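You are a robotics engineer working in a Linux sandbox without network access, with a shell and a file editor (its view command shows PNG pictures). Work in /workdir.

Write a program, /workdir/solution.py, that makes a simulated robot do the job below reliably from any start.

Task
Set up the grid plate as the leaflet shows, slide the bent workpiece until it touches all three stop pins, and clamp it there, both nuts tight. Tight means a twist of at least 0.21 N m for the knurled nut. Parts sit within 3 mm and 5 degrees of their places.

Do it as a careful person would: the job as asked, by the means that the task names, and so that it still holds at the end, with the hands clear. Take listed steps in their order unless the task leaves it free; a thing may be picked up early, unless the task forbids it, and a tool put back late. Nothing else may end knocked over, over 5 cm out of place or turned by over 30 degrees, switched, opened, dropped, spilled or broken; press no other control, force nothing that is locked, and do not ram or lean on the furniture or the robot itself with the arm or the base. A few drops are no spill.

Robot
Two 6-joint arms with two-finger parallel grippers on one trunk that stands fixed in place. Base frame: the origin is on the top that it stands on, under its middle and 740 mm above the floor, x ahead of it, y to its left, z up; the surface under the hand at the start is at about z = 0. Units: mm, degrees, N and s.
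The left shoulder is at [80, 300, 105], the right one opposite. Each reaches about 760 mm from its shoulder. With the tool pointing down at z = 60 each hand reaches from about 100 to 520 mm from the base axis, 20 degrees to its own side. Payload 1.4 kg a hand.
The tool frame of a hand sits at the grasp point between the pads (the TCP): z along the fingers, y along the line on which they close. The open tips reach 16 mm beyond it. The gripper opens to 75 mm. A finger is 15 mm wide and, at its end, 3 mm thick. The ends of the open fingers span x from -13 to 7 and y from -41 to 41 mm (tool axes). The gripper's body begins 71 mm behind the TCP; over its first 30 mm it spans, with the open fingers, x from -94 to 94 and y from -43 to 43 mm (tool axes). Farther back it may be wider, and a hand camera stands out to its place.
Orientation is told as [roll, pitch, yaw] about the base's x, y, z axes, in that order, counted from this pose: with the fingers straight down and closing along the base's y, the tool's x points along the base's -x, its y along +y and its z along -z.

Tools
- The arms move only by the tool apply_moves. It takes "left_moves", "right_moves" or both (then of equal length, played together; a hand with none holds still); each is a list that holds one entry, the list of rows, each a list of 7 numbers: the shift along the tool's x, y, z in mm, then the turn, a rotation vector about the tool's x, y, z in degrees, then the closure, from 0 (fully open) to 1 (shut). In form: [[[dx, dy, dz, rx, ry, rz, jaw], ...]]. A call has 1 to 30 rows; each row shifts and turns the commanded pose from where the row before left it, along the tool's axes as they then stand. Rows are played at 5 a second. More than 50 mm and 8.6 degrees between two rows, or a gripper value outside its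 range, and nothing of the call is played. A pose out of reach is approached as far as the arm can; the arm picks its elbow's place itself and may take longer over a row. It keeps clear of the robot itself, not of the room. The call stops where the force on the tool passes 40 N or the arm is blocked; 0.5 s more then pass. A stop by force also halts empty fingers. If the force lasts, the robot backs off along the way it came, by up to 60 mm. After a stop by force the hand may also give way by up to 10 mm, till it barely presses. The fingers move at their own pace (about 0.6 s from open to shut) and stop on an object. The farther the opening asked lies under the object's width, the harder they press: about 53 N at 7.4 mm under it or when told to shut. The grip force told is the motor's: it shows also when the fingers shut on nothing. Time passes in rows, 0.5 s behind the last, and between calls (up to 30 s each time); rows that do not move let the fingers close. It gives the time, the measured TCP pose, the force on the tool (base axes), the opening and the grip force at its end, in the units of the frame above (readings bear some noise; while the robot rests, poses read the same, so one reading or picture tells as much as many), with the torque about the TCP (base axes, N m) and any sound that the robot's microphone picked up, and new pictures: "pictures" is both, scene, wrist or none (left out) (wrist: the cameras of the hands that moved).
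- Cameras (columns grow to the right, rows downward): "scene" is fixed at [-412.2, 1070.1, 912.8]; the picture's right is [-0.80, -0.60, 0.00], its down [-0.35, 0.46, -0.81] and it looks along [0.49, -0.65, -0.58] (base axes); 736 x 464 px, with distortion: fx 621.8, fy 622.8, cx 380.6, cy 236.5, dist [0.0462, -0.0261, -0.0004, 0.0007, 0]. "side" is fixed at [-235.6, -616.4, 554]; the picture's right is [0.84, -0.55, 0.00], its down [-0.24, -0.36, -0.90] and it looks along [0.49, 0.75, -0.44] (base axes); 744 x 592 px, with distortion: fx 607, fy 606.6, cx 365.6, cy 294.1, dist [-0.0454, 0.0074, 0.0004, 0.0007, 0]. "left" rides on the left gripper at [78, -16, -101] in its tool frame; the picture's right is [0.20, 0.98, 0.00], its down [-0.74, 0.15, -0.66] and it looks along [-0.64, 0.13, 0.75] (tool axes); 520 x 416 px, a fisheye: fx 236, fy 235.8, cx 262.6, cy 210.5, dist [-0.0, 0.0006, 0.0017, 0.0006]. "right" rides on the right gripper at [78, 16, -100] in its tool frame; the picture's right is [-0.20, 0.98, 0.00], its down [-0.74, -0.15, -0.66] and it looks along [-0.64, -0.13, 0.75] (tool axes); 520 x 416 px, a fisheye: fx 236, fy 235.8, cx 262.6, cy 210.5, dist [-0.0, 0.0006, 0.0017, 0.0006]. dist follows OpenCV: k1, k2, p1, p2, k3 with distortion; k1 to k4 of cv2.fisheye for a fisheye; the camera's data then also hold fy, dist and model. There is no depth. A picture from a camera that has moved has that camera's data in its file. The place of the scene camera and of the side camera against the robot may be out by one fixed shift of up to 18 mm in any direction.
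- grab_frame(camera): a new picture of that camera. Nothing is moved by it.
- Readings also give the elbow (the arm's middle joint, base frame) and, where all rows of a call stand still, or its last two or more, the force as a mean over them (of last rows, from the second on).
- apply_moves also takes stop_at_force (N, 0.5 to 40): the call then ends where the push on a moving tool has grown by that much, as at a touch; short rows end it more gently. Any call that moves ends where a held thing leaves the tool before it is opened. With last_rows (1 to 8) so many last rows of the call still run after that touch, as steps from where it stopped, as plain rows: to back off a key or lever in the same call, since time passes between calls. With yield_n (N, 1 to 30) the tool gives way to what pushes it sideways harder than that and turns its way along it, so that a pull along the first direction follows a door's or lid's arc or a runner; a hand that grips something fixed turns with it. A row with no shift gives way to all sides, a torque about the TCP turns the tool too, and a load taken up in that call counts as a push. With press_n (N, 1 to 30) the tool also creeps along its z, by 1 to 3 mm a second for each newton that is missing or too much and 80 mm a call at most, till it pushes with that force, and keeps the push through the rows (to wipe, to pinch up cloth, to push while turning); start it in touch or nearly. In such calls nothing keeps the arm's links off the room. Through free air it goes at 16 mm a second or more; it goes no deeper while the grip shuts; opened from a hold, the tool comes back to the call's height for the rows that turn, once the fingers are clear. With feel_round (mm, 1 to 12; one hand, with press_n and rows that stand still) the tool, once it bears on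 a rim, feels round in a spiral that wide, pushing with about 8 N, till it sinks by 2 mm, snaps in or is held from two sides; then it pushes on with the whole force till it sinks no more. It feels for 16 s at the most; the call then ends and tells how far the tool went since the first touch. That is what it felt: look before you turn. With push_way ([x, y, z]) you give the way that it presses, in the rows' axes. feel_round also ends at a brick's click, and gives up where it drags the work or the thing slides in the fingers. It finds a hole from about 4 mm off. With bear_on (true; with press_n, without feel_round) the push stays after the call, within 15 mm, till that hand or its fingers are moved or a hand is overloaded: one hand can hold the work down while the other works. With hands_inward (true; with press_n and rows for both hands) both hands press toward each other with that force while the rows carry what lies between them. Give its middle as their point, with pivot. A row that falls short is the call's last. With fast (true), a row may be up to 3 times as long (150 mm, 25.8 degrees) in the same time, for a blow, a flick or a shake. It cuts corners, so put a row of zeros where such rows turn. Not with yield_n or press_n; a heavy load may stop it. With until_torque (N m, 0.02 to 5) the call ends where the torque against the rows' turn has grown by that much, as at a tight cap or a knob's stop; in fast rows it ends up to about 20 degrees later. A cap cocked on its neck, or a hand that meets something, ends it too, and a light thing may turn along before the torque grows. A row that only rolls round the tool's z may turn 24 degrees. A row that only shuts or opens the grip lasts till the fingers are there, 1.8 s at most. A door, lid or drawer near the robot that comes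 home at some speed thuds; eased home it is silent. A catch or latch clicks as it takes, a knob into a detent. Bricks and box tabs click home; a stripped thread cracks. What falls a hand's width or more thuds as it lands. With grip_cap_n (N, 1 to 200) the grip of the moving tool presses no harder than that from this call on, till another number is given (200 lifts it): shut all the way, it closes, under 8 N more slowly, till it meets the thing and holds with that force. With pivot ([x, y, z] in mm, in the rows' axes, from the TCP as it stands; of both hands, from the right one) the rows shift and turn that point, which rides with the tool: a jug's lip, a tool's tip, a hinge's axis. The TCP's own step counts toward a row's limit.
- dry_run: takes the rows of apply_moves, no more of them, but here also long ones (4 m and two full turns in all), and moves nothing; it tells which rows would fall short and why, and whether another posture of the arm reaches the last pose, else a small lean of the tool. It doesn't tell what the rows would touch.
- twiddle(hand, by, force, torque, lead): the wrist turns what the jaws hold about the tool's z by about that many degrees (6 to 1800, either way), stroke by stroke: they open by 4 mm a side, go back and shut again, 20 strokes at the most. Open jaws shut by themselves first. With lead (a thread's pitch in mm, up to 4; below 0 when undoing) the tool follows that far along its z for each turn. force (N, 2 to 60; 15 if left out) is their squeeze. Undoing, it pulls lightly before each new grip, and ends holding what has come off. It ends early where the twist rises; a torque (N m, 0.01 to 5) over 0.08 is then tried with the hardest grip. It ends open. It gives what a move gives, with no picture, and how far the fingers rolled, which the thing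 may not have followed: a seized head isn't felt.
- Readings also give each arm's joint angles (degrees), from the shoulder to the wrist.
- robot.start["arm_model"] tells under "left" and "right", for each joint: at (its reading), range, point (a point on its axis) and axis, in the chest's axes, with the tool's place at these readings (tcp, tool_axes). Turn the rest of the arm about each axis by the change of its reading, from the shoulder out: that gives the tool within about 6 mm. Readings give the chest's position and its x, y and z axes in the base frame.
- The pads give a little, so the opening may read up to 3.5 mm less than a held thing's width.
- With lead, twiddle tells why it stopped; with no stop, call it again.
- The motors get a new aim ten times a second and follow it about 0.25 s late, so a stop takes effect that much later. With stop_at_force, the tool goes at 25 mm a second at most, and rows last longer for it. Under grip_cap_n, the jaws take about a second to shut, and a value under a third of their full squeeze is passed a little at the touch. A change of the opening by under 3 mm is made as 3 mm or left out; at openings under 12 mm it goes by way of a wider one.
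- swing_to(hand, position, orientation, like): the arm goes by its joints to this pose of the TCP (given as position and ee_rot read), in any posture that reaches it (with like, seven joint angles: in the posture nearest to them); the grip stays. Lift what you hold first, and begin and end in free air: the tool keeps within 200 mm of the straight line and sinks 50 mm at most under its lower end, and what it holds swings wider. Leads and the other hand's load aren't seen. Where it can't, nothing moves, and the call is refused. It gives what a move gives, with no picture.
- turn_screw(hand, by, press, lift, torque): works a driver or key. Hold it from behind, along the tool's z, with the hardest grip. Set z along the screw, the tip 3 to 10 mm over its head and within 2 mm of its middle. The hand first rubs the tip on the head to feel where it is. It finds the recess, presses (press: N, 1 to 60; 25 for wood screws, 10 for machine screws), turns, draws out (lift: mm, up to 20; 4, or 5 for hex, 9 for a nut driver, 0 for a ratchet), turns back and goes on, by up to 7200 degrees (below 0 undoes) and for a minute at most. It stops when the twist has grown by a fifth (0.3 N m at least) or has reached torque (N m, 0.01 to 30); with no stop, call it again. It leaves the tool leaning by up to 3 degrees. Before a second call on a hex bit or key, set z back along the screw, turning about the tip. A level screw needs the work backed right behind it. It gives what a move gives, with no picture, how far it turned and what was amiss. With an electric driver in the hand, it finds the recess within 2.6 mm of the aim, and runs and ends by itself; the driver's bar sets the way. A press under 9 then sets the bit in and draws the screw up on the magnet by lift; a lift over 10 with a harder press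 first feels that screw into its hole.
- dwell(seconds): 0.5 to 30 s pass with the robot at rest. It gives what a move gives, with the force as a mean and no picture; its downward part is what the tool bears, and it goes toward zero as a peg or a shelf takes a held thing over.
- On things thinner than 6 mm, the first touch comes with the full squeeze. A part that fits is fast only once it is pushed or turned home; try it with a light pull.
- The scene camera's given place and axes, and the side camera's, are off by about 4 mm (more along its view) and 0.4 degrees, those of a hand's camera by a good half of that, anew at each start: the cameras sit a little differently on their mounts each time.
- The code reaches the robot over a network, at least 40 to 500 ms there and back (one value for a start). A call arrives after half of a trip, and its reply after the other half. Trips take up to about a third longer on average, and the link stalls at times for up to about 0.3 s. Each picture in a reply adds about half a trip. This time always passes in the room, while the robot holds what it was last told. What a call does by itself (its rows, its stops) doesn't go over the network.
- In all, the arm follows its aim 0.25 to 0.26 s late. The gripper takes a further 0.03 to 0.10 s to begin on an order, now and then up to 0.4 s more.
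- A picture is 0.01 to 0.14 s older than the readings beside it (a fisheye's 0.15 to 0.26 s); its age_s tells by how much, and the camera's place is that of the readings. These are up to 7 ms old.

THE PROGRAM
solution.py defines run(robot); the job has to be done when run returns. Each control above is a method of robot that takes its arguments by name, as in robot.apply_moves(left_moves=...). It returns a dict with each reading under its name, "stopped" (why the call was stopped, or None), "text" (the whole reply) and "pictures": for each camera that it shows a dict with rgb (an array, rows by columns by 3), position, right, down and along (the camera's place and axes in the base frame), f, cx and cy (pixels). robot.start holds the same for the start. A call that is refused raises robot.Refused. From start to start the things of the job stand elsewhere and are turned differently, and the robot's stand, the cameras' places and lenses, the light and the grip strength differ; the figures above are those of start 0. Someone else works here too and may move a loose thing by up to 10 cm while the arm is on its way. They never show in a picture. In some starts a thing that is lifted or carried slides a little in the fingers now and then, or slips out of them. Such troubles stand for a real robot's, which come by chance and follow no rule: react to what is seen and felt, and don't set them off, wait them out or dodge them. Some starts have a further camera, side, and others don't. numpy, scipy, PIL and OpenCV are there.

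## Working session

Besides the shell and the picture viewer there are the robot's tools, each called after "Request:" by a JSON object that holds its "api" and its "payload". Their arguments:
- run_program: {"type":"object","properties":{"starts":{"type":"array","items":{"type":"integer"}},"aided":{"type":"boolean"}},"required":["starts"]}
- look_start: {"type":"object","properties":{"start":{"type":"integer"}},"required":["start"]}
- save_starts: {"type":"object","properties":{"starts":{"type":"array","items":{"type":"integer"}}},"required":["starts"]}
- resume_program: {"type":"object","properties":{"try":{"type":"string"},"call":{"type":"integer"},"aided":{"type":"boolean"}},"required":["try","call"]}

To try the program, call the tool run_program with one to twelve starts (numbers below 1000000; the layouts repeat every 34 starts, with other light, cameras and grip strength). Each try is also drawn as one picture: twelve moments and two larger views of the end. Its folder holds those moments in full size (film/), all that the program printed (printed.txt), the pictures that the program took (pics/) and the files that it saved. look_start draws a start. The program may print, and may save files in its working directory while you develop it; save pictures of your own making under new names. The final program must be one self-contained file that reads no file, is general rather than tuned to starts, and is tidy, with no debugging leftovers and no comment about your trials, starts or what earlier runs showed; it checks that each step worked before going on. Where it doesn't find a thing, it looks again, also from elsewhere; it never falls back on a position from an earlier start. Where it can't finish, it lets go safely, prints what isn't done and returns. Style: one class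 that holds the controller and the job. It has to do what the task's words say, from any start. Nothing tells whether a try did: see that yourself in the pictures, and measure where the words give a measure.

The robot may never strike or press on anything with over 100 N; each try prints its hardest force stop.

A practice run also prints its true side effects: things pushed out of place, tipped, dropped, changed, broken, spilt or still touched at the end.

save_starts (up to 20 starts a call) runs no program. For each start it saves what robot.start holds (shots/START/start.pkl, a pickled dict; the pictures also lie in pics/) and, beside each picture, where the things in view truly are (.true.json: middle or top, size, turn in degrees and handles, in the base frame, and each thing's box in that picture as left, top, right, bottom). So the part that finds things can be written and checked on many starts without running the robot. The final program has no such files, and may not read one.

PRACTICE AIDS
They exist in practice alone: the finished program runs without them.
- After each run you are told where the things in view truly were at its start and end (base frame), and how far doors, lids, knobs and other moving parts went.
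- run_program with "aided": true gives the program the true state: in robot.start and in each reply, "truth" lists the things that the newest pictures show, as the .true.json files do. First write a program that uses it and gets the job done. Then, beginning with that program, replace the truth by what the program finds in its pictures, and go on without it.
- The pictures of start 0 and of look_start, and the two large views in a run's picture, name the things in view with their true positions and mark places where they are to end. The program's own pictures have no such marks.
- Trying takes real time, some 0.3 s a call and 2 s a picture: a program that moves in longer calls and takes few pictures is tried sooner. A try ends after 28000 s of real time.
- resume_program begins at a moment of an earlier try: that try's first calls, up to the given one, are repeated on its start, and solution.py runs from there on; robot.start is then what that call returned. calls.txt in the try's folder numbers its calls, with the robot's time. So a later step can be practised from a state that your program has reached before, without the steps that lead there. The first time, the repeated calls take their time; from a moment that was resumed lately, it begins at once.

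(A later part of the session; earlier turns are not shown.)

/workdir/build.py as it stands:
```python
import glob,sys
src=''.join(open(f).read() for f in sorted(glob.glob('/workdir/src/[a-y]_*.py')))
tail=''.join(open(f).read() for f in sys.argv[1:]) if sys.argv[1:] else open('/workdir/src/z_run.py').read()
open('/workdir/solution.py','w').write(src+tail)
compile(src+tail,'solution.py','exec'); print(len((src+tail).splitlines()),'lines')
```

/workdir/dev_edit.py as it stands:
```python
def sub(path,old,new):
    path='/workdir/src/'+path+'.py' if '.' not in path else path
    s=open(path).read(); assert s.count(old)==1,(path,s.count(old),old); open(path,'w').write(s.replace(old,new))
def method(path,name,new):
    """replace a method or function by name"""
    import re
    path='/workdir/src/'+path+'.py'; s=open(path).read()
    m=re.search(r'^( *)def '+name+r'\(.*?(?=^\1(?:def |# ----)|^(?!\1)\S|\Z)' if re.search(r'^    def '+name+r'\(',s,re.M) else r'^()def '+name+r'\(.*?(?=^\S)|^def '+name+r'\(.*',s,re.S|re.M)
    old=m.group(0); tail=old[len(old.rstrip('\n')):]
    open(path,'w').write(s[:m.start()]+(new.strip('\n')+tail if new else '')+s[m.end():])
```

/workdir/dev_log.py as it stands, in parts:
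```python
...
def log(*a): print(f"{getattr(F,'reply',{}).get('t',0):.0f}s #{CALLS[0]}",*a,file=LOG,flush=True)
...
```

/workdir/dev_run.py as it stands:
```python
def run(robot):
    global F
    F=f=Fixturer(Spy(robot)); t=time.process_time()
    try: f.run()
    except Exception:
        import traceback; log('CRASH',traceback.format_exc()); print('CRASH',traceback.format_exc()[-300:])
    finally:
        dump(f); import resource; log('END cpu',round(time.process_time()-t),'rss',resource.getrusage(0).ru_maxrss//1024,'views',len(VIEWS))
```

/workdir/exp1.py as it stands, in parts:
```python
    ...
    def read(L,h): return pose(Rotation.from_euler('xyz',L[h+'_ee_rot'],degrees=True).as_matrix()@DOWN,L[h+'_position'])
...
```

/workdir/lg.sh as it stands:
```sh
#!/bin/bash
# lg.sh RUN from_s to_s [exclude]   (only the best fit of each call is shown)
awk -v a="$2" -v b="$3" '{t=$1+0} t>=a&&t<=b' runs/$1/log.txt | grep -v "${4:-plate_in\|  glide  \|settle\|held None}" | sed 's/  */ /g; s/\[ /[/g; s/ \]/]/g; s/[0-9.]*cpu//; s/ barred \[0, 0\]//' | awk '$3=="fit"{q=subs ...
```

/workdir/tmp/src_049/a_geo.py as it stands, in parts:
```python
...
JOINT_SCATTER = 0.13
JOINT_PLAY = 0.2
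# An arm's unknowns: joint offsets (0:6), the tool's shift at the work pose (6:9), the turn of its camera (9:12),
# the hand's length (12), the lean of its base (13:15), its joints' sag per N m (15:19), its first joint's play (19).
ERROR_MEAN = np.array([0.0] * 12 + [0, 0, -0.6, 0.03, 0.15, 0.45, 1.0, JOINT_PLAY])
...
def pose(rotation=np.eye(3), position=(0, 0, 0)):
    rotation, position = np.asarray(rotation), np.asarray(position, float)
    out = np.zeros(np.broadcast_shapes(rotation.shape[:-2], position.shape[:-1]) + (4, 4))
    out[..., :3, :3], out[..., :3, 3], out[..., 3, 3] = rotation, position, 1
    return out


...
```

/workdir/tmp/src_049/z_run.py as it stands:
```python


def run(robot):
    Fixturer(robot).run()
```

```bash
cd /workdir && cat src/c_arm.py src/e_plan.py
```

```text
class Fixturer:
    """Drives both arms, keeps a model of the bench and does the job."""

    def __init__(self, robot):
        self.robot = robot
        self.arms = [self.new_arm(name) for name in SIDE]
        self.plate, self.busy, self.missed, self.fallen = None, None, {}, False
        self.parts, self.furniture, self.leaflet, self.rack = [], [], [], []
        self.clear, self.bin, self.known, self.ground = np.zeros((4, *CELLS.shape[:2]), bool)

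    # ---- Arms

    def new_arm(self, name):
        start = self.robot.start
        tool = read_pose(start, name)
        q = joints_for(SIDE[name], tool)
        mount = np.linalg.inv(tool) @ camera_pose(start["pictures"][name])
        return Record(name=name, side=SIDE[name], q=q, aim=q.copy(), slack=0.0, jaw=0.0, force=np.zeros(3),
                      width=start[name + "_width"], given_mount=mount, mount=mount, errors=ERROR_MEAN.copy(),
                      base=np.eye(4), sightings=[], failures=[], barred=[], trail=[], held=None)

    def note(self, arm, tool):
        q = joints_for(arm.side, tool)
        arm.slack = np.clip(arm.slack + (q[0] - arm.q[0]) / JOINT_PLAY, -1, 1)
        arm.q = q

    def take_reply(self, reply):
        self.reply = reply
        for arm in self.arms:
            self.note(arm, read_pose(reply, arm.name))
            arm.width = reply[arm.name + "_width"]
            arm.force = np.array(reply.get(arm.name + "_mean force", reply[arm.name + "_wrist_force"]))
        return reply

    def joints(self, arm):
        return arm.q + joint_errors(arm.errors, arm.q, arm.slack)

    def tool(self, arm, q=None):
        return arm.base @ chain(arm.side, self.joints(arm) if q is None else q)[0] @ pose(position=arm.errors[12] * Z)

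    def solve(self, arm, tool):
        return joints_for(arm.side, np.linalg.inv(arm.base) @ tool @ pose(position=-arm.errors[12] * Z))

    def aims(self, arm, path):
        """Commands that lead each moving joint by its friction and play, and leave the others slack."""
        at, way, slack, out = self.joints(arm), np.zeros(6), arm.slack, [arm.aim]
        for q in path:
            moving = np.abs(q - at) > 0.05
            way, at = np.where(moving, np.sign(q - at), way), np.where(moving, q, at)
            slack = way[0] or slack
            out.append(at + way * FRICTION - joint_errors(arm.errors, at - arm.errors[:6], slack))
        return np.clip(out, JOINT_LOW + 0.4, JOINT_HIGH - 0.4), way

    def play(self, paths, free=True, **options):
        """Moves arms along (arm, joint path) pairs of equal length. Tells why they stopped short, if they did."""
        plans = [(arm, *self.aims(arm, path)) for arm, path in paths]
        limits = (135, 24) if options.get("fast") else (45, 8)
        cuts = np.max([row_lengths(steps_between(chain(arm.side, aims)[0]), *limits) for arm, aims, _ in plans], 0)
        clock = np.concatenate([[0]] + [k + np.linspace(0, 1, int(cut) + 2)[1:] for k, cut in enumerate(cuts)])
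        for first in range(0, len(clock) - 1, 30):
            moves = {}
            for arm, aims, _ in plans:
                part = resample(aims, np.arange(len(aims)), clock[first:first + 31])
                moves.update(rows_along(arm, part))
                arm.aim = part[-1]
            reply = self.take_reply(self.robot.apply_moves(pictures="none", **moves, **options))
            short = "out of reach" in reply["text"] and any(np.abs(arm.q - arm.aim).max() > 2 for arm, _, _ in plans)
            if reply["stopped"] or short:
                for arm, _, _ in plans:
                    arm.aim = arm.q.copy()
                return reply["stopped"] or "out of reach"
        for arm, _, way in plans if free else ():
            surplus = arm.aim - arm.q - way * FRICTION
            beyond = np.sign(surplus) * np.maximum(np.abs(surplus) - np.where(way, 0.35, FRICTION + 0.1), 0)
            arm.aim = arm.aim - beyond - 0.3 * np.abs(way) * (surplus - beyond)
        return None

    def sweep(self, arm, stations, rows=0):
        """A path by the joints through stations, gentle at both ends."""
        stations = [self.joints(arm), *stations]
        legs = [np.linspace(a, b, 24, endpoint=False) for a, b in zip(stations, stations[1:])]
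        fine = np.vstack([*legs, stations[-1]])
        clock = np.r_[0, np.cumsum(row_lengths(steps_between(self.tool(arm, fine)), 32, 6.5) + 1e-6)]
        rows = max(rows, int(clock[-1]) + 3)
        speed = np.minimum(np.minimum(np.arange(rows) + 1, np.arange(rows, 0, -1)), 3)
        return resample(fine, clock, np.cumsum(speed) / speed.sum() * clock[-1])

    def line(self, arm, goal, step, start=None):
        """The joint path that takes the tool straight to a pose, in steps of so many mm."""
        start = self.tool(arm) if start is None else start
        change = as_change(np.linalg.inv(start) @ goal)
        rows = int(max(np.linalg.norm(change[:3]) / step, np.linalg.norm(change[3:]) / 4)) + 1
        return self.solve(arm, np.array([start @ nudge(change * (k + 1) / rows) for k in range(rows)]))

    def glide(self, arm, goal, step=8, free=True, **options):
        """Takes the tool straight to a pose, as far as that is in reach."""
        path = self.line(arm, goal, step)
        path = path[np.cumprod(self.reachable(arm, path, -6)) > 0]
        return self.play([(arm, path)], free, **options) if len(path) else "out of reach"

    def settle(self, arm, goal, point=(0, 0, 0), within=0.6, tries=7):
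        """Brings a point of the tool to where it lies at a near pose. Each joint that moves adds scatter, so few do."""
        weight = np.array([1, 1, 0.6, 0.9, 0.9, 0.5])
        for _ in range(tries):
            q = self.joints(arm)
            _, joints, axes = chain(arm.side, q)
            tool, joints = self.tool(arm), place(arm.base, joints)
            at = place(tool, np.asarray(point, float))
            miss = weight * np.r_[place(goal, np.asarray(point, float)) - at, as_change(goal @ np.linalg.inv(tool))[3:]]
            if np.linalg.norm(miss[:2]) < within and np.linalg.norm(miss) < 2 * within:
                return True
            effect = weight[:, None] * np.vstack([np.radians(np.cross(axes, at - joints)).T, axes.T])
            choices = []
            for code in range(1, 64):
                used = effect * (code >> np.arange(6) & 1)
                change = np.linalg.solve(used.T @ used + 0.01 * np.eye(6), used.T @ miss)
                remains = np.sum((miss - used @ change) ** 2) + np.sum((JOINT_SCATTER * used) ** 2)
                choices.append((remains, code, change))
            if not self.reachable(arm, q + min(choices)[2], -1) or self.play([(arm, [q + min(choices)[2]])]):
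                break
        return False

    def set_jaw(self, arm, width, rows):
        """Opens or shuts the fingers over so many rows, the arm at rest; with no rows, during its next move."""
        jaws = np.linspace(1 - arm.width / 75, 1 - width / 75, rows + 1)[1:].clip(0, 1)
        arm.jaw = float(np.clip(1 - width / 75, 0, 1))
        if rows:
            moves = {arm.name + "_moves": [[[0] * 6 + [jaw] for jaw in jaws.tolist()]]}
            self.take_reply(self.robot.apply_moves(pictures="none", **moves))

    def look(self, arm):
        picture = self.robot.grab_frame(camera=arm.name)["pictures"][arm.name]
        self.note(arm, camera_pose(picture) @ np.linalg.inv(arm.given_mount))
        return Record(arm=arm, rgb=picture["rgb"], q=arm.q, slack=arm.slack, width=arm.width,
                      lens=(picture["f"], picture["fy"], picture["cx"], picture["cy"], *picture["dist"]),
                      others=[(other, other.q) for other in self.arms])

    # ---- Planning

    def obstacles(self, ignore=None):
        """Everything that an arm has to keep clear of, but for the bench top, the plate and the robot itself."""
        shapes = list(self.furniture)
        if self.plate is not None:
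            shapes += [solid(self.plate @ pose(position=GRID[name]), (0, 0, STUD_HEIGHT), 4) for name in STUDS]
        for part in self.parts:
            if part is not ignore and part.grip is None:
                shapes += part_solids(part)
        return shapes

    def clearance(self, arm, q, balls, shapes):
        """For each row of joint angles, the gaps to the bench top or the plate, to some solids, and to the robot."""
        tool, (links, thick) = self.tool(arm, q), link_balls(arm.side, q)
        points, radii = place(tool, balls[:, :3]), balls[:, 3]
        below = np.minimum((points[..., 2] - radii).min(1), (links[..., 2] - thick).min(1))
        beside = np.full(len(q), np.inf)
        body = np.min([(gap(link, points) - radii).min(1) for link in arm_solids(arm.side, q)[:3]], 0)
        centre = place(tool, np.array([[0, 0, -70.0]]))
        span = np.linalg.norm(balls[:, :3] - [0, 0, -70], axis=1).max() + 60
        plate = [] if self.plate is None else [self.plate_solid()]
        for least, group in ((below, plate), (beside, shapes), (body, BODY[arm.side] + SKIRTS[arm.side])):
            for shape in group:
                near = gap(shape, centre)[:, 0] < span
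                np.minimum(least, (gap(shape, links) - thick).min(1), out=least)
                if near.any():
                    least[near] = np.minimum(least[near], (gap(shape, points[near]) - radii).min(1))
        return np.array([below, beside, body])

    def permitted(self, arm, q, opening):
        """Which rows of joint angles the robot's guard lets an arm reach, one after the other, coming from above.
        The guard goes by the fingers as they stand, so empty ones first take the opening that they would have."""
        other = self.arms[arm is self.arms[0]]
        if other.held or not self.park(other):
            return np.ones(len(q), bool)
        if not arm.held and abs(arm.width - opening) > 3:
            self.set_jaw(arm, opening, 3)
        high = raised_over(q[0])
        lead = np.vstack([np.linspace(self.joints(arm), high, 7)[1:], np.linspace(high, q[0], 7)[1:-1]])
        try:
            text = self.robot.dry_run(**rows_along(arm, self.aims(arm, np.vstack([lead, q]))[0]))["text"]
        except self.robot.Refused:
            return np.ones(len(q), bool)
        short = [int(row) for rows in re.findall(r"short: row ([\d, ]+)", text) for row in rows.split(",")]
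        return ~np.isin(len(lead) + 1 + np.arange(len(q)), short)

    def balls(self, arm):
        """The hand with what it holds, or with the room that its fingers need for their next move."""
        if arm.held:
            return np.vstack([hand_balls(arm.width, arm.width), load_balls(arm.held)])
        return hand_balls(*sorted([arm.width, 75 * (1 - arm.jaw)], reverse=True))

    def plate_solid(self):
        return solid(shifted(self.plate, -PLATE_TOP * Z), (*PLATE_HALF, PLATE_TOP))

    def reachable(self, arm, q, spare=2.0):
        read = q - arm.errors[:6]
        with np.errstate(invalid="ignore"):
            return ((read > JOINT_LOW + spare) & (read < JOINT_HIGH - spare)).all(-1) & (q[..., 2] > min(spare, 0) - 62)

    def route(self, arm, goal):
        """Stations of a free way by the joints to a goal, or None. A narrow way is taken if there is no other."""
        start, balls, shapes = self.joints(arm), self.balls(arm), self.obstacles()
        known = {}

        def rooms(q):
            below, beside, body = self.clearance(arm, q, balls, shapes)
            return np.array([np.minimum(below, beside), body])

        def free(a, b, care, shyness):
            key = a.tobytes() + b.tobytes()
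            if key not in known:
                q = np.linspace(a, b, int(np.abs((b - a) * [2, 2, 2, 1.4, 1, 0.6]).max() / 4) + 2)
                away = np.array([np.abs((q - end) * [5, 5, 5, 4, 3, 1]).max(1) for end in (start, goal)])
                known[key] = away, *rooms(q)
            away, room, body = known[key]
            near_ends = (ends[:, :, None] + away * [[[0.15 * care ** 2]], [[shyness]]]).min(1)
            return (np.all(room > np.minimum(care * TRAVEL_GAP, near_ends[0] - 1.5))
                    and np.all(body > np.minimum(min(care, 1) * BODY_CLEAR, near_ends[1] - 4 / care)))

        def ways_up(q):
            lifts = [q + [0, -lean, -bend, 0, 0, 0] for lean, bend in ((4, 3), (10, 3), (5, 14), (22, 0), (15, 25))]
            lifts += list(self.solve(arm, shifted(self.tool(arm, q), np.outer((50, 120), Z))))
            lifts += [raised_over(q), np.array([q[0], -12, 14, -30, 0, q[5]])]
            return [lift for lift in lifts if self.reachable(arm, lift, 0)]

        def ways(a, b):
            ups, downs = ways_up(a), ways_up(b)
            short = [[]] + [[q] for q in ups + downs] + [[up, down] for up in ups for down in downs]
            short.sort(key=lambda via: effort(np.diff([a, *via, b], axis=0)).sum())
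            return short + [[up, ups[-1], downs[-1], down] for up in ups for down in downs]

        def stand_off(q, body):
            around = self.solve(arm, shifted(self.tool(arm, q), STAND_OFFS))
            around = around[self.reachable(arm, around, 0) & (body < BODY_CLEAR)]
            return [around[(rooms(around).T + [25, 0]).min(1).argmax()]] if len(around) else []

        ends = rooms(np.array([start, goal]))
        first, last = stand_off(start, ends[1, 0]), stand_off(goal, ends[1, 1])
        wide = [first + via + last for via in ways([start, *first][-1], [goal, *last][-1])] if first or last else []
        plain = ways(start, goal)
        for care in (1.8, 1, 0.55, 0.3)[not arm.held:]:
            for options, shyness in ((wide, 0.25 * min(care, 1)), (plain, 0.045 * care ** 2)):
                for stations in ([start, *via, goal] for via in options):
                    if all(free(a, b, care, shyness) for a, b in zip(stations, stations[1:])):
                        return stations[1:]
        return None

    def travel(self, arm, goal):
        """Takes an arm to joint angles through free air, with the other one parked. Tells whether it got there."""
        if not self.reachable(arm, goal, -6) or not self.park(self.arms[arm is self.arms[0]]):
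            return False
        self.busy = arm
        return self.go(arm, goal)

    def go(self, arm, goal):
        """Takes an arm along a route. Out of a dead end it first goes back the way it came."""
        stations = self.route(arm, goal)
        while stations is None and arm.trail and self.route(arm, mirrored(arm.side, PARK)) is None:
            self.play([(arm, self.sweep(arm, [arm.trail.pop()]))])
            stations = self.route(arm, goal)
        if stations is None:
            return False
        arm.trail = [*arm.trail, self.joints(arm), *stations[:-1]][-12:]
        if self.play([(arm, self.sweep(arm, stations))]):
            return False
        return row_lengths(steps_between(np.array([self.tool(arm), self.tool(arm, goal)])), 22, 4.5)[0] < 1

    def park(self, arm):
        goal = mirrored(arm.side, PARK)
        return np.abs(arm.q + arm.errors[:6] - goal).max() < 5 or self.go(arm, goal)

    def view_poses(self, arm, target, distance, rate):
        """Free poses from which a hand's camera sees a point, by their cost rate(lines of sight, joints)."""
        yaws, pitches, rolls = np.meshgrid(np.arange(-180, 180, 15), np.arange(-60, 36, 12), np.arange(-45, 46, 15))
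        rotations = (turn(Z, yaws) @ turn(Y, pitches) @ turn(X, rolls) @ DOWN).reshape(-1, 3, 3)
        spot = place(arm.mount, distance * unit(np.array([0, -0.42, 1])))
        tools = pose(rotations, target - rotations @ spot)
        q = self.solve(arm, tools)
        good = self.reachable(arm, q, 4)
        q, eyes = q[good], (tools[good] @ arm.mount)[:, :3, 3]
        order = np.argsort(rate(unit(target - eyes), q) + 0.1 * effort(q - self.joints(arm)))
        balls, shapes = hand_balls(75, 0), self.obstacles()
        for batch in np.split(order, range(24, len(order), 24)):
            roomy = (self.clearance(arm, q[batch], balls, shapes).T > [10, 10, 28]).all(1)
            sight = np.linspace(eyes[batch], target - 45 * unit(target - eyes[batch]), 12, axis=1)
            screens = shapes + BODY[arm.side] + arm_solids(arm.side, q[batch])[:3]
            yield from q[batch[roomy & (np.min([gap(shape, sight).min(1) for shape in screens], 0) > 10)]]

    def look_at(self, arm, target, distances, rate):
        """A picture of a point from a fitting pose, or None."""
        for distance in distances:
            for _, q in zip(range(4), self.view_poses(arm, target, distance, rate)):
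                if self.travel(arm, q):
                    return self.develop(self.look(arm))
        return None

    def look_from(self, slant, point, distances, earlier=()):
        """A picture of a point at about a slant from above, from another side than earlier ones, or None."""
        def rate(sight, q):
            same = [np.maximum(sight @ unit(point - view.camera[:3, 3]) - 0.7, 0) for view in earlier]
            return ((np.degrees(np.arccos(-sight[:, 2])) - slant) / 16) ** 2 + np.abs(q[:, 4]) / 40 + 20 * sum(same)

        def remoteness(arm):
            return abs(np.hypot(point[0] - 60, point[1] - 300 * arm.side) - 280) - 40 * (arm is self.busy)

        for arm in sorted(self.arms, key=remoteness):
            self.set_jaw(arm, 75, 0)
            view = self.look_at(arm, point, distances, rate)
            if view is not None:
                return view
        return None
```

```bash
cd /workdir && W=330 ./lg.sh 050_start451 195 235 | head -30; W=250 ./lg.sh 050_start451 299 400 | head -40; sed -n 78,90p runs/050_start451/calls.txt | cut -c1-400; cat show.py | head -30
```

```text
203s #75 identify [24] pad 0.68 [127.5 300.8 7.6] t180 y-180 | pad 0.37 [135.1 292.3 12.8] t90 y-108 
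221s #79 plan pad left cost 33.3 stop None [127.4 300.9 29.1] axis [0. -0. -1.] toolz [-0.4 -0.4 -0.8] q [31. 12. 49. -23. -8. 11.] skew 0 
226s #81 fit v25 pad q=1.00 [3.4 -5.7 -1.2 0.1 0.2 0. -0.2] at [130.9 295.1 6.4]
230s #85 apply_moves | left joints allow a turn about the tool's z of: [10.0, -70.0] stops so far: 1, the hardest at 48 N stopped in row 1 (left hand): the force on the tool passed its limit at 48 N (the readings are from after the stop); the commanded pose is now the measured one
233s #86 grasp False w 42.0 False
299s #116 identify [31, 32] pad 0.78 [130.7 295.6 7.5] t180 y180 | pad 0.61 [126.8 291.3 12.8] t90 y42 
320s #128 plan pad None barred [6, 2] 
359s #164 PINCH pad left cost 8.1 w 24 toolz [-0.4 -0.1 -0.9] y [0.7 0.6 -0.4] q [-4. -5. 50. -21. -9. -50.] 
365s #166 fit v33 pad q=0.84 [-0.5 -0.2 0.2 0. 0.1 -0.1 -0.] at [130.2 295.4 7.7]
370s #169 grasp True w 8.4 [-1.1 -1.2 4.8]
371s #170 plan pad held left cost 3.5 stop None [160. 480. 29.] axis [0. 0. -1.] toolz [0.4 -0.2 -0.9] q [80. 9. 33. -32. -25. 0.] skew 25 barred [22, 11] 
380s #173 fit v34 pad q=0.78 [0.8 -0.9 0.9 5.7 -0.8 1.4 0.2] at [174.3 477.5 5.7]
384s #176 put None grip [-1.1 -1.2 4.8]
388s #178 ASIDE [147.9 485.6 76.1]
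390s #180 identify [35] pad 0.73 [164.2 470.6 7.5] t180 y-180 | pad 0.59 [161.1 464.5 21.5] t0 y0 
390s #180 plan pad left cost 23.2 stop None [164.2 470.5 29.] axis [0. 0. -1.] toolz [0.3 -0.5 -0.8] q [82. 27. 24. -20. -21. 32.] skew 0 barred [22, 11] 
398s #182 fit v36 pad q=1.00 [1.1 0.1 -0.9 -0.4 0.1 -0. -0.3] at [165.3 470.7 6.6]
78 221.3 s apply_moves
79 221.5 s dry_run
80 226.1 s apply_moves
81 226.2 s grab_frame
82 228.1 s apply_moves
83 228.9 s apply_moves
84 229.8 s apply_moves
85 230.8 s apply_moves
86 232.7 s apply_moves
87 236.2 s apply_moves
88 236.4 s grab_frame
89 242.2 s apply_moves
90 242.4 s grab_frame
"""show.py run 61 62f ... : crops round the fitted part (or 'f' full picture) of logged views"""
exec(open('/workdir/dev_off.py').read())
KIND={k.name:k for k in (PAD,PIN,SLEEVE,NUT,STRAP,WORKPIECE)}
run=sorted(glob.glob(f'/workdir/runs/{sys.argv[1]}*'))[0]; L=pickle.load(open(run+'/views.pkl','rb')); ims=[]
for a in sys.argv[2:]:
    n=int(a.rstrip('fc')); d=L[n]; rgb=bright(cv2.imdecode(d['rgb'],1)); v=Record(rgb=rgb,lens=d['lens'],free=np.ones(rgb.shape[:2],bool))
    c,h=np.array([262,170.]),75
    if d['fits']:
        name,a0,a1,q,v.camera=d['fits'][-1]; P=project(v,place(a1,KIND[name].corners)); c=(P.min(0)+P.max(0))/2; h=np.ptp(P,axis=0).max()*.6+22
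    if a[-1]=='f': c,h=np.array([262,208.]),240
    if a[-1]=='c': c,h=np.array([262,170.]),90
    S=400; k=S/2/h; im=cv2.warpAffine(rgb,np.array([[k,0,S/2-k*c[0]],[0,k,S/2-k*c[1]]]),(S,S),flags=cv2.INTER_CUBIC)
    for name,a0,a1,q,v.camera in d['fits'][-1:]:
        for _,_,pix,_ in outline(v,KIND[name],a1):
            for p in (pix-c)*k+S/2: cv2.circle(im,(int(p[0]*8),int(p[1]*8)),7,(255,0,255),-1,cv2.LINE_AA,3)
    cv2.putText(im,f"v{n} {d['hand']} {d['t']:.0f}s "+(f'q{q:.2f}' if d['fits'] else ''),(3,12),0,.45,(255,255,0)); ims.append(im)
save('/workdir/tmp/a.png',tile(ims,min(4,len(ims))))
```

```bash
cd /workdir && cat src/f_grasp.py
```

```text
    # ---- Choosing grasps

    def sunk(self, kind, at):
        """How far a part at a pose has to rise to come out of a hole or off a stud."""
        local = np.linalg.inv(self.plate) @ at
        name = min(GRID, key=lambda name: np.linalg.norm((GRID[name] - local[:3, 3])[:2]))
        if np.linalg.norm((GRID[name] - local[:3, 3])[:2]) > 5 or local[2, 2] < 0.9:
            return 0.0
        return max(0.0, (STUD_HEIGHT if name in STUDS and kind.bores else 0) - local[2, 3])

    def stop(self, kind, at, cost=0.0, name=None, skews=(0,)):
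        """A place where a part can be taken or left. It may be taken askew by some angles, as the fingers square it."""
        rise = LIFT + self.sunk(kind, at) if kind is not WORKPIECE else 32 + 28 * (at[2, 3] > PLATE_TOP)
        about = place(at, kind.anchor)
        poses = pose(position=about) @ pose(turn(Z, skews)) @ pose(position=-about) @ at
        return Record(at=at, cost=cost, name=name, rise=rise, poses=(poses[:, None] @ kind.spins).reshape(-1, 4, 4),
                      skew_costs=np.repeat((np.array(skews) / 14) ** 2, len(kind.spins)))

    def relays(self, part):
        """Places to leave a part so as to take it anew: spare holes, and free spots on the bench."""
        kind, stops = part.kind, []
        shapes = self.obstacles(part)
        if kind in (PAD, PIN):
            for name in ("A1", "A3", "A5", "D5", "G1", "G3", "G5"):
                at = self.plate @ pose(position=GRID[name] - PEG_LENGTH * Z)
                if min(gap(shape, place(at, 20 * Z[None]))[0] for shape in shapes) > 18:
                    stops.append(self.stop(kind, at, 2.5, name))
        spots = np.array([[x, y, 12.0] for x in range(60, 521, 20) for y in range(-700, 701, 20)])
        room = np.min([gap(shape, spots) for shape in shapes + [self.plate_solid()]], 0)
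        room = room - np.linalg.norm(kind.corners - kind.middle, axis=1).max()
        roomy = (room > 20) & (np.min([gap(foot, spots) for foot in MAST[:1] + FEET], 0) > 100)
        spots, room = spots[roomy], room[roomy]
        wishes = [middle(part), self.plate[:3, 3], (200, 0, 0), (380, 0, 0)]
        wishes += [(x, y * side, 0) for x, y in ((260, 130), (330, 300), (230, 480)) for side in (1, -1)]
        chosen = {np.argmin(np.linalg.norm(spots - wish, axis=1) - 3 * np.minimum(room, 60))
                  for wish in wishes if len(spots)}
        for k in sorted(chosen):
            for stance, cost in kind.stances:
                even = kind.closing is None and abs(stance[2, 2]) > 0.9
                for yaw in range(0, 360, 360 if even else 30):
                    at = pose(turn(Z, yaw)) @ stance
                    at = shifted(at, (spots[k] - place(at, kind.middle)) * [1, 1, 0])
                    stops.append(self.stop(kind, at, cost + 2 * ramp(room[k], 50, 20)))
        return stops

    def rate_reach(self, arm, stop, tools, barred=()):
        """The cost of tool poses at a stop, by the arm's reach, the bench, earlier failures and barred poses."""
        cost = np.full(tools.shape[:-2], np.inf, np.float32)
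        likely = (tools[..., 2, 2] < -0.42) & (np.abs(tools[..., 2, 1]) < 0.45)
        likely[likely] = (tools[likely][:, 2] @ HAND_EXTREMES).min(1) > 0.5
        tools = tools[likely]
        q = self.solve(arm, tools)
        read = q - arm.errors[:6]
        spare = np.minimum(np.minimum(read - JOINT_LOW, JOINT_HIGH - read).min(1), q[:, 2] + 62)
        lean = np.degrees(np.arcsin(np.abs(tools[:, 2, :2])))
        rated = (2 * ramp(spare, 14, 3) + (lean[:, 0] / 40) ** 2 + lean[:, 1] / 8 + np.abs(q[:, 4]) / 90
                 + np.abs(q[:, 5]) / 200 + ramp(q[:, 2], 0, -60))
        for distance, alignment in likeness(tools, arm.failures, stop):
            rated += 4 * ramp(distance, 36, 18) * ramp(alignment, 2.4, 2.9)
        for distance, alignment in likeness(tools, barred, stop):
            rated[(distance < 8) & (alignment > 2.95)] = np.inf
        cost[likely] = np.where(spare > 3, rated, np.inf)
        return cost

    def rate_room(self, arm, hand, stop, tools, shapes):
        """The further cost of tool poses for how near the hand comes to things there and on its ways in and out."""
        q = self.solve(arm, passages(stop, tools))
        good = self.reachable(arm, q).all(0)
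        cost = np.full(len(tools), np.inf)
        if good.any():
            shapes = shapes + ([] if self.on_plate(stop.at) else [self.plate_solid()])
            gaps = self.clearance(arm, q[:, good].reshape(-1, 6), hand, shapes)
            below, beside, body = gaps.reshape(3, len(q), -1).min(1)
            tight = (1.5 * ramp(below, 3, 0.5) + 6 * ramp(beside, 14, 1.5) ** 2
                     + 6 * ramp(body, BODY_CLEAR, BODY_HIT) ** 2)
            cost[good] = np.where((below > 0.5) & (beside > 1.5) & (body > BODY_HIT), tight, np.inf)
        return cost

    def barred(self, arm, width, stop, tool, margin=GUARD_MARGIN):
        """Whether the robot's guard would keep an arm from a pose near its body, or from within a margin of it."""
        ways = [passages(stop, shifted(tool, margin * way)) for way in (X, Y, -X, -Y)]
        q, opening = self.solve(arm, np.concatenate(ways)), width + JAW_ROOM
        body = self.clearance(arm, q, hand_balls(opening, opening), [])[2]
        if body.min() > BODY_CLEAR or self.permitted(arm, q, opening).all():
            return False
        arm.barred.append(tool)
        return True

    def plan(self, part, goal, holder=None, relay=True):
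        """The next step on the cheapest chain of carries to a goal: the arm, the stop and the tool's pose there.
        That is a grasp, or, for a part in a hand, where to leave it. None if there is no such chain."""
        kind = part.kind
        grasps, grasp_costs = kind.grasps, kind.grasp_costs + 4
        if holder:
            grasps, grasp_costs = np.concatenate([grasps, [np.linalg.inv(part.grip)]]), np.r_[grasp_costs, np.inf]
        loose = kind is STRAP and part.at[2, 3] < 15 or kind in (PIN, SLEEVE) and abs(part.at[2, 2]) < 0.7
        skews = (0, 15, -15, 30, -30) if loose else (0,)
        stops = [goal] if holder else [goal, self.stop(kind, part.at, np.inf, skews=skews)]
        shapes, checked, costs, refusals = self.obstacles(part), {}, [], 0

        def rough_costs(arm, stop, grasps):
            return self.rate_reach(arm, stop, stop.poses[:, None] @ grasps, arm.barred) + stop.skew_costs[:, None]

        def best_spin(stop, arm, grasp):
            tools, cost = stop.poses @ grasp, rough_costs(arm, stop, grasp[None])[:, 0]
            left = np.isfinite(cost)
            cost[left] += self.rate_room(arm, kind.hand, stop, tools[left], shapes)
            return cost.min(), tools[cost.argmin()]

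        for enough in (13 if holder is None else 6, 40) if relay else [40]:
            stops += self.relays(part) if costs else []
            costs += [[rough_costs(arm, stop, grasps).min(0) for arm in self.arms] for stop in stops[len(costs):]]
            table = np.array(costs)
            if kind is NUT and goal.name:
                table[0][:, np.abs(grasps[:, 2, 2]) < 0.998] = np.inf
            while refusals < 50 and len(checked) < 5000:
                for key, (cost, _) in checked.items():
                    table[key] = cost
                total, steps = cheapest_chain(table, np.array([stop.cost for stop in stops]), grasp_costs,
                                              holder and self.arms.index(holder))
                if total > enough:
                    break
                doubtful = [key for key in steps if key not in checked]
                if not doubtful:
                    doubtful = [(stop, arm, grasp) for stop, arm, grasp in steps
                                if self.barred(self.arms[arm], kind.width, stops[stop], checked[stop, arm, grasp][1])]
                    refusals += len(doubtful)
                if not doubtful:
                    stop, arm, _ = steps[0]
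                    return Record(arm=self.arms[arm], stop=stops[stop], tool=checked[steps[0]][1], width=kind.width,
                                  firm=True, cost=total)
                for stop, arm, grasp in doubtful:
                    checked[stop, arm, grasp] = best_spin(stops[stop], self.arms[arm], grasps[grasp])
        return None

    def rated_steps(self, stop, tools, costs, width, hand, shapes, firm):
        """Steps for either arm that take a part at a stop, from those tool poses that are in reach and have room.
        Only a firm grip is good for more than setting the part aside."""
        steps = []
        for arm in self.arms:
            rated = costs + self.rate_reach(arm, stop, tools)
            left = np.isfinite(rated)
            rated[left] += self.rate_room(arm, hand, stop, tools[left], shapes)
            steps += [Record(arm=arm, stop=stop, tool=tool, width=width, firm=firm, cost=cost)
                      for tool, cost in zip(tools, rated) if np.isfinite(cost)]
        return steps

    def cheapest(self, steps):
        steps = sorted(steps, key=lambda step: step.cost)[:100]
        return next((step for margin in (GUARD_MARGIN, 0) for step in steps
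                     if not self.barred(step.arm, step.width, step.stop, step.tool, margin)), None)

    def plan_pinch(self, part):
        """A step that takes a part anyhow, by its middle or an end, with the width that it has that way. Or None."""
        stop, shapes, steps = self.stop(part.kind, part.at), self.obstacles(part), []
        for share in (0, -0.2, 0.2, -0.35, 0.35):
            tools, widths, bites = pinches(part, share)
            for width in range(14, 60, 5):
                fitting = (np.abs(widths - width - 2.5) <= 2.5) & (bites > 1.5)
                costs = 8 / bites[fitting] + width / 30 + 2 * abs(share)
                hand = hand_balls(width + JAW_ROOM, width)
                steps += self.rated_steps(stop, tools[fitting], costs, width, hand, shapes, False)
        return self.cheapest(steps)

    def plan_far(self, piece):
        """A step that takes the workpiece askew by an end of its flange, if its middle is out of reach. Or None."""
        stop, shapes, steps = self.stop(WORKPIECE, piece.at), self.obstacles(piece) + part_solids(piece)[1:], []
        hand = hand_balls(20 + JAW_ROOM, 20 + JAW_ROOM)
        for along, skew, _ in dots((-60, -48, -30, 30, 48, 60), range(-60, 61, 15)):
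            tools = piece.at @ pose(turn(Z, skew), (along, 44, 0)) @ pose(position=-44 * Y) @ WORKPIECE.grasps
            costs = WORKPIECE.grasp_costs + (abs(along) + abs(skew)) / 30
            steps += self.rated_steps(stop, tools, costs, 20, hand, shapes, True)
        return self.cheapest(steps)
```

```bash
cd /workdir && cp solution.py tmp/sol_050.py && cat > solution.py <<'EOF'
def run(robot):
    print(robot.start["text"][:900])
    for c in ("left","scene","side"):
        try: robot.grab_frame(camera=c)
        except Exception as e: print(e)
EOF
python show.py 050_start451 24f 25f
```

```text
(no output)
```

Request:
{"api": "resume_program", "payload": {"try": "050_start451", "call": 84}}

```text
start 451: the program ran to its end; ended at 231 s after 3 calls; force stops 0; side effects: none; picture: runs/051_start451/film.png
truly, at the start (base frame, mm): rest pad middle [277.0, 362.0, 15.0], turned 53.0 degrees; rest pad middle [134.0, 297.0, 15.0], turned -146.0 degrees; rest pad middle [432.0, 219.0, 15.0], turned -7.0 degrees; stop pin middle [474.0, 308.0, 28.0], turned -95.0 degrees; stop pin middle [232.0, 420.0, 28.0], turned 150.0 degrees; stop pin middle [475.0, 515.0, 28.0], turned 111.0 degrees; bent steel workpiece middle [139.0, -86.0, 17.0], turned 82.0 degrees; spacer sleeve middle [386.0, -233.0, 9.0], turned 148.0 degrees; clamp strap middle [260.0, -41.0, 5.0], turned 101.0 degrees; spacer sleeve middle [494.0, -211.0, 9.0], turned -174.0 degrees; clamp strap middle [296.0, -105.0, 5.0], turned 169.0 degrees; knurled nut middle [414.0, -90.0, 9.0], turned -78.0 degrees; knurled nut middle [255.0, -177.0, 9.0], turned 8.0 degrees; parts bin middle [640.0, -320.0, 63.0], turned -87.0 degrees; leaflet middle [606.0, 43.0,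 133.0], turned -90.0 degrees; rubber mallet middle [680.0, 620.0, 29.0], turned -82.0 degrees
truly, at the end (base frame, mm): rest pad middle [310.0, 220.0, 23.0], turned 128.0 degrees; rest pad middle [134.0, 297.0, 15.0], turned -146.0 degrees; rest pad middle [432.0, 219.0, 15.0], turned -7.0 degrees; stop pin middle [474.0, 308.0, 28.0], turned -95.0 degrees; stop pin middle [475.0, 515.0, 28.0], turned 111.0 degrees; bent steel workpiece middle [139.0, -86.0, 17.0], turned 82.0 degrees; spacer sleeve middle [386.0, -233.0, 9.0], turned 148.0 degrees; clamp strap middle [260.0, -41.0, 5.0], turned 101.0 degrees; spacer sleeve middle [494.0, -211.0, 9.0], turned -174.0 degrees; clamp strap middle [296.0, -105.0, 5.0], turned 169.0 degrees; knurled nut middle [414.0, -90.0, 9.0], turned -78.0 degrees; knurled nut middle [255.0, -177.0, 9.0], turned 8.0 degrees
t: 229.8
left_position: [141.9, 298.2, 29.5]
left_ee_rot: [1.9, 39.9, 50.2]
left_wrist_force: [3.3, 19.1, 31.4]
left_wrist_torque: [1.1, -2.58, 1.22]
left_width: 40.9
left_gripper_force: 0.0
left_joint angles: [-30.3, 11.1, 0.0, 137.4, 70.2, 79.2, 15.4]
left_elbow: [120.8, 336.2, 363.9]
right_position: [185.1, -518.1, 144.9]
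right_ee_rot: [0.2, -6.8, -61.1]
right_wrist_force: [1.3, -2.0, 1.7]
right_wrist_torque: [-0.01, -0.05, 0.06]
right_width: 75.0
right_gripper_force: 0.2
right_joint angles: [-60.4, -1.0, 0.0, 100.2, 74.0, 89.9, 0.7]
right_elbow: [68.0, -313.0, 369.0]
left joints allow a turn about the tool's z of: [10.0, -40.0]
chest position: [0.0, -0.1, 104.9]
chest axes: [[1.0, 0.0, 0.0002], [0.0, 1.0, 0.0004], [-0.0002, -0.0004, 1.0]]
```

```bash
cd /workdir && cp tmp/sol_050.py solution.py && ls runs/051_start451/pics runs/051_start451/film | head -20; python - <<'EOF'
import cv2,glob,numpy as np
ims=[cv2.imread(f) for f in sorted(glob.glob('/workdir/runs/051_start451/pics/*.png'))[-3:]]
ims=[cv2.resize(i,(int(i.shape[1]*450/i.shape[0]),450)) for i in ims]
cv2.imwrite('/workdir/tmp/b.png',np.hstack(ims))
EOF
```

```text
runs/051_start451/film:
00_0s.png
01_16s.png
02_38s.png
03_51s.png
04_64s.png
05_96s.png
06_110s.png
07_135s.png
08_164s.png
09_187s.png
10_229s.png
11_231s.png

runs/051_start451/pics:
110_left.json
110_left.png
111_scene.json
111_scene.png
112_side.json
```

View /workdir/tmp/b.png

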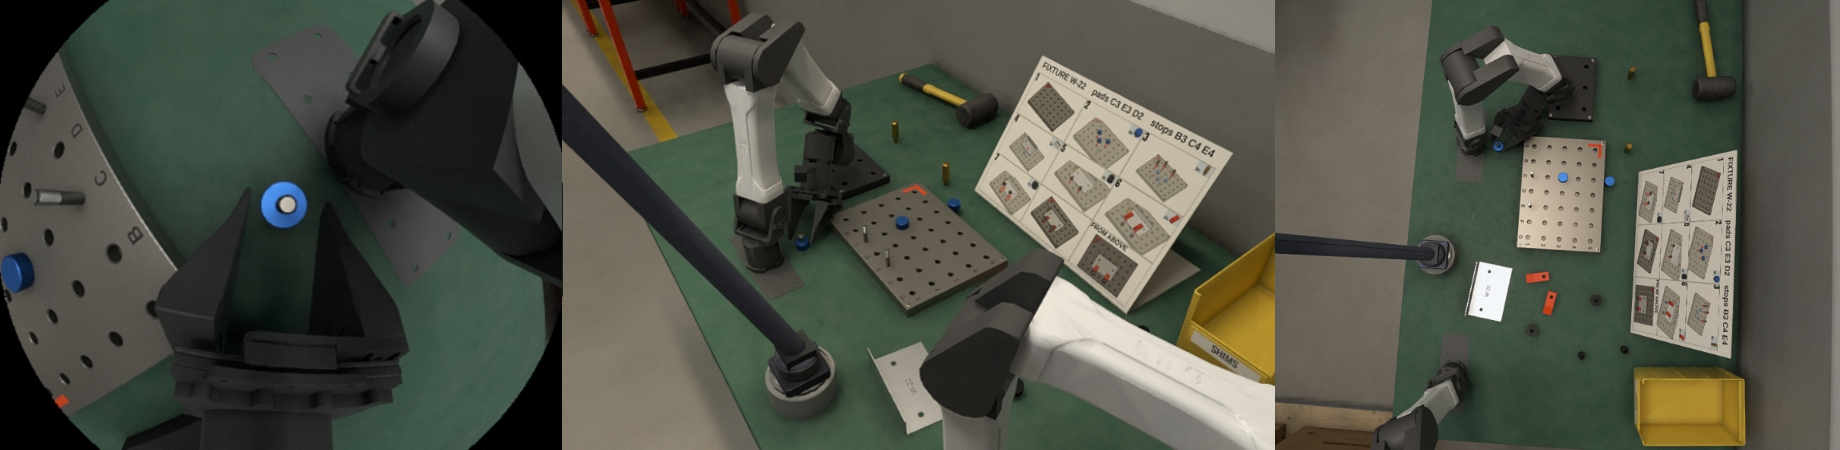

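```bash
cd /workdir && python - <<'EOF'
import glob,re,numpy as np
F=[]
for f in glob.glob('runs/04[5-9]_*/log.txt')+glob.glob('runs/050_*/log.txt'):
    L=open(f).read().splitlines()
    for a,b in zip(L,L[1:]):
        m=re.search(r'glide .*F \[(.*?)\]',a)
        if m and 'settle' in b: F.append((np.linalg.norm([float(x) for x in m.group(1).split()]),f[5:17],a[:12]))
F.sort(); v=np.array([f[0] for f in F]); print(len(v),np.percentile(v,[50,90,99,100])); print(F[-8:])
EOF
```

```text
760 [ 3.22180074  8.14407321 13.51069973 16.26130376]
[(np.float64(13.644779221372547), '049_start420', '428s #203   '), (np.float64(13.8729953506804), '050_start468', '725s #341   '), (np.float64(14.241137595009748), '048_start423', '259s #87   g'), (np.float64(14.534785860135676), '045_start323', '244s #84   g'), (np.float64(14.751949023773095), '046_start360', '734s #380   '), (np.float64(15.327100182356737), '048_start423', '626s #228   '), (np.float64(16.05303709582707), '046_start350', '982s #613   '), (np.float64(16.261303760768996), '048_start420', '722s #267   ')]
```

```bash
cd /workdir && cat > tmp/e39.py <<'EOF'
from dev_edit import *
sub('c_arm','''        """Brings a point of the tool to where it lies at a near pose. Each joint that moves adds scatter, so few do."""
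''','''        """Brings a point of the tool to where it lies at a near pose, unless the hand bears on something.
        Each joint that moves adds scatter, so few do."""
''')
sub('c_arm','''                return True
            effect =''','''                return True
            if np.linalg.norm(arm.force) > BEARING:
                break
            effect =''')
sub('a_geo','JOINT_PLAY = 0.2\n','JOINT_PLAY = 0.2\nBEARING = 22.0\n')
EOF
PYTHONPATH=. python tmp/e39.py && python build.py dev_log.py dev_run.py && python lint.py | grep -v "unused local"
```

```text
2357 lines
2279 lines; longest 120
```

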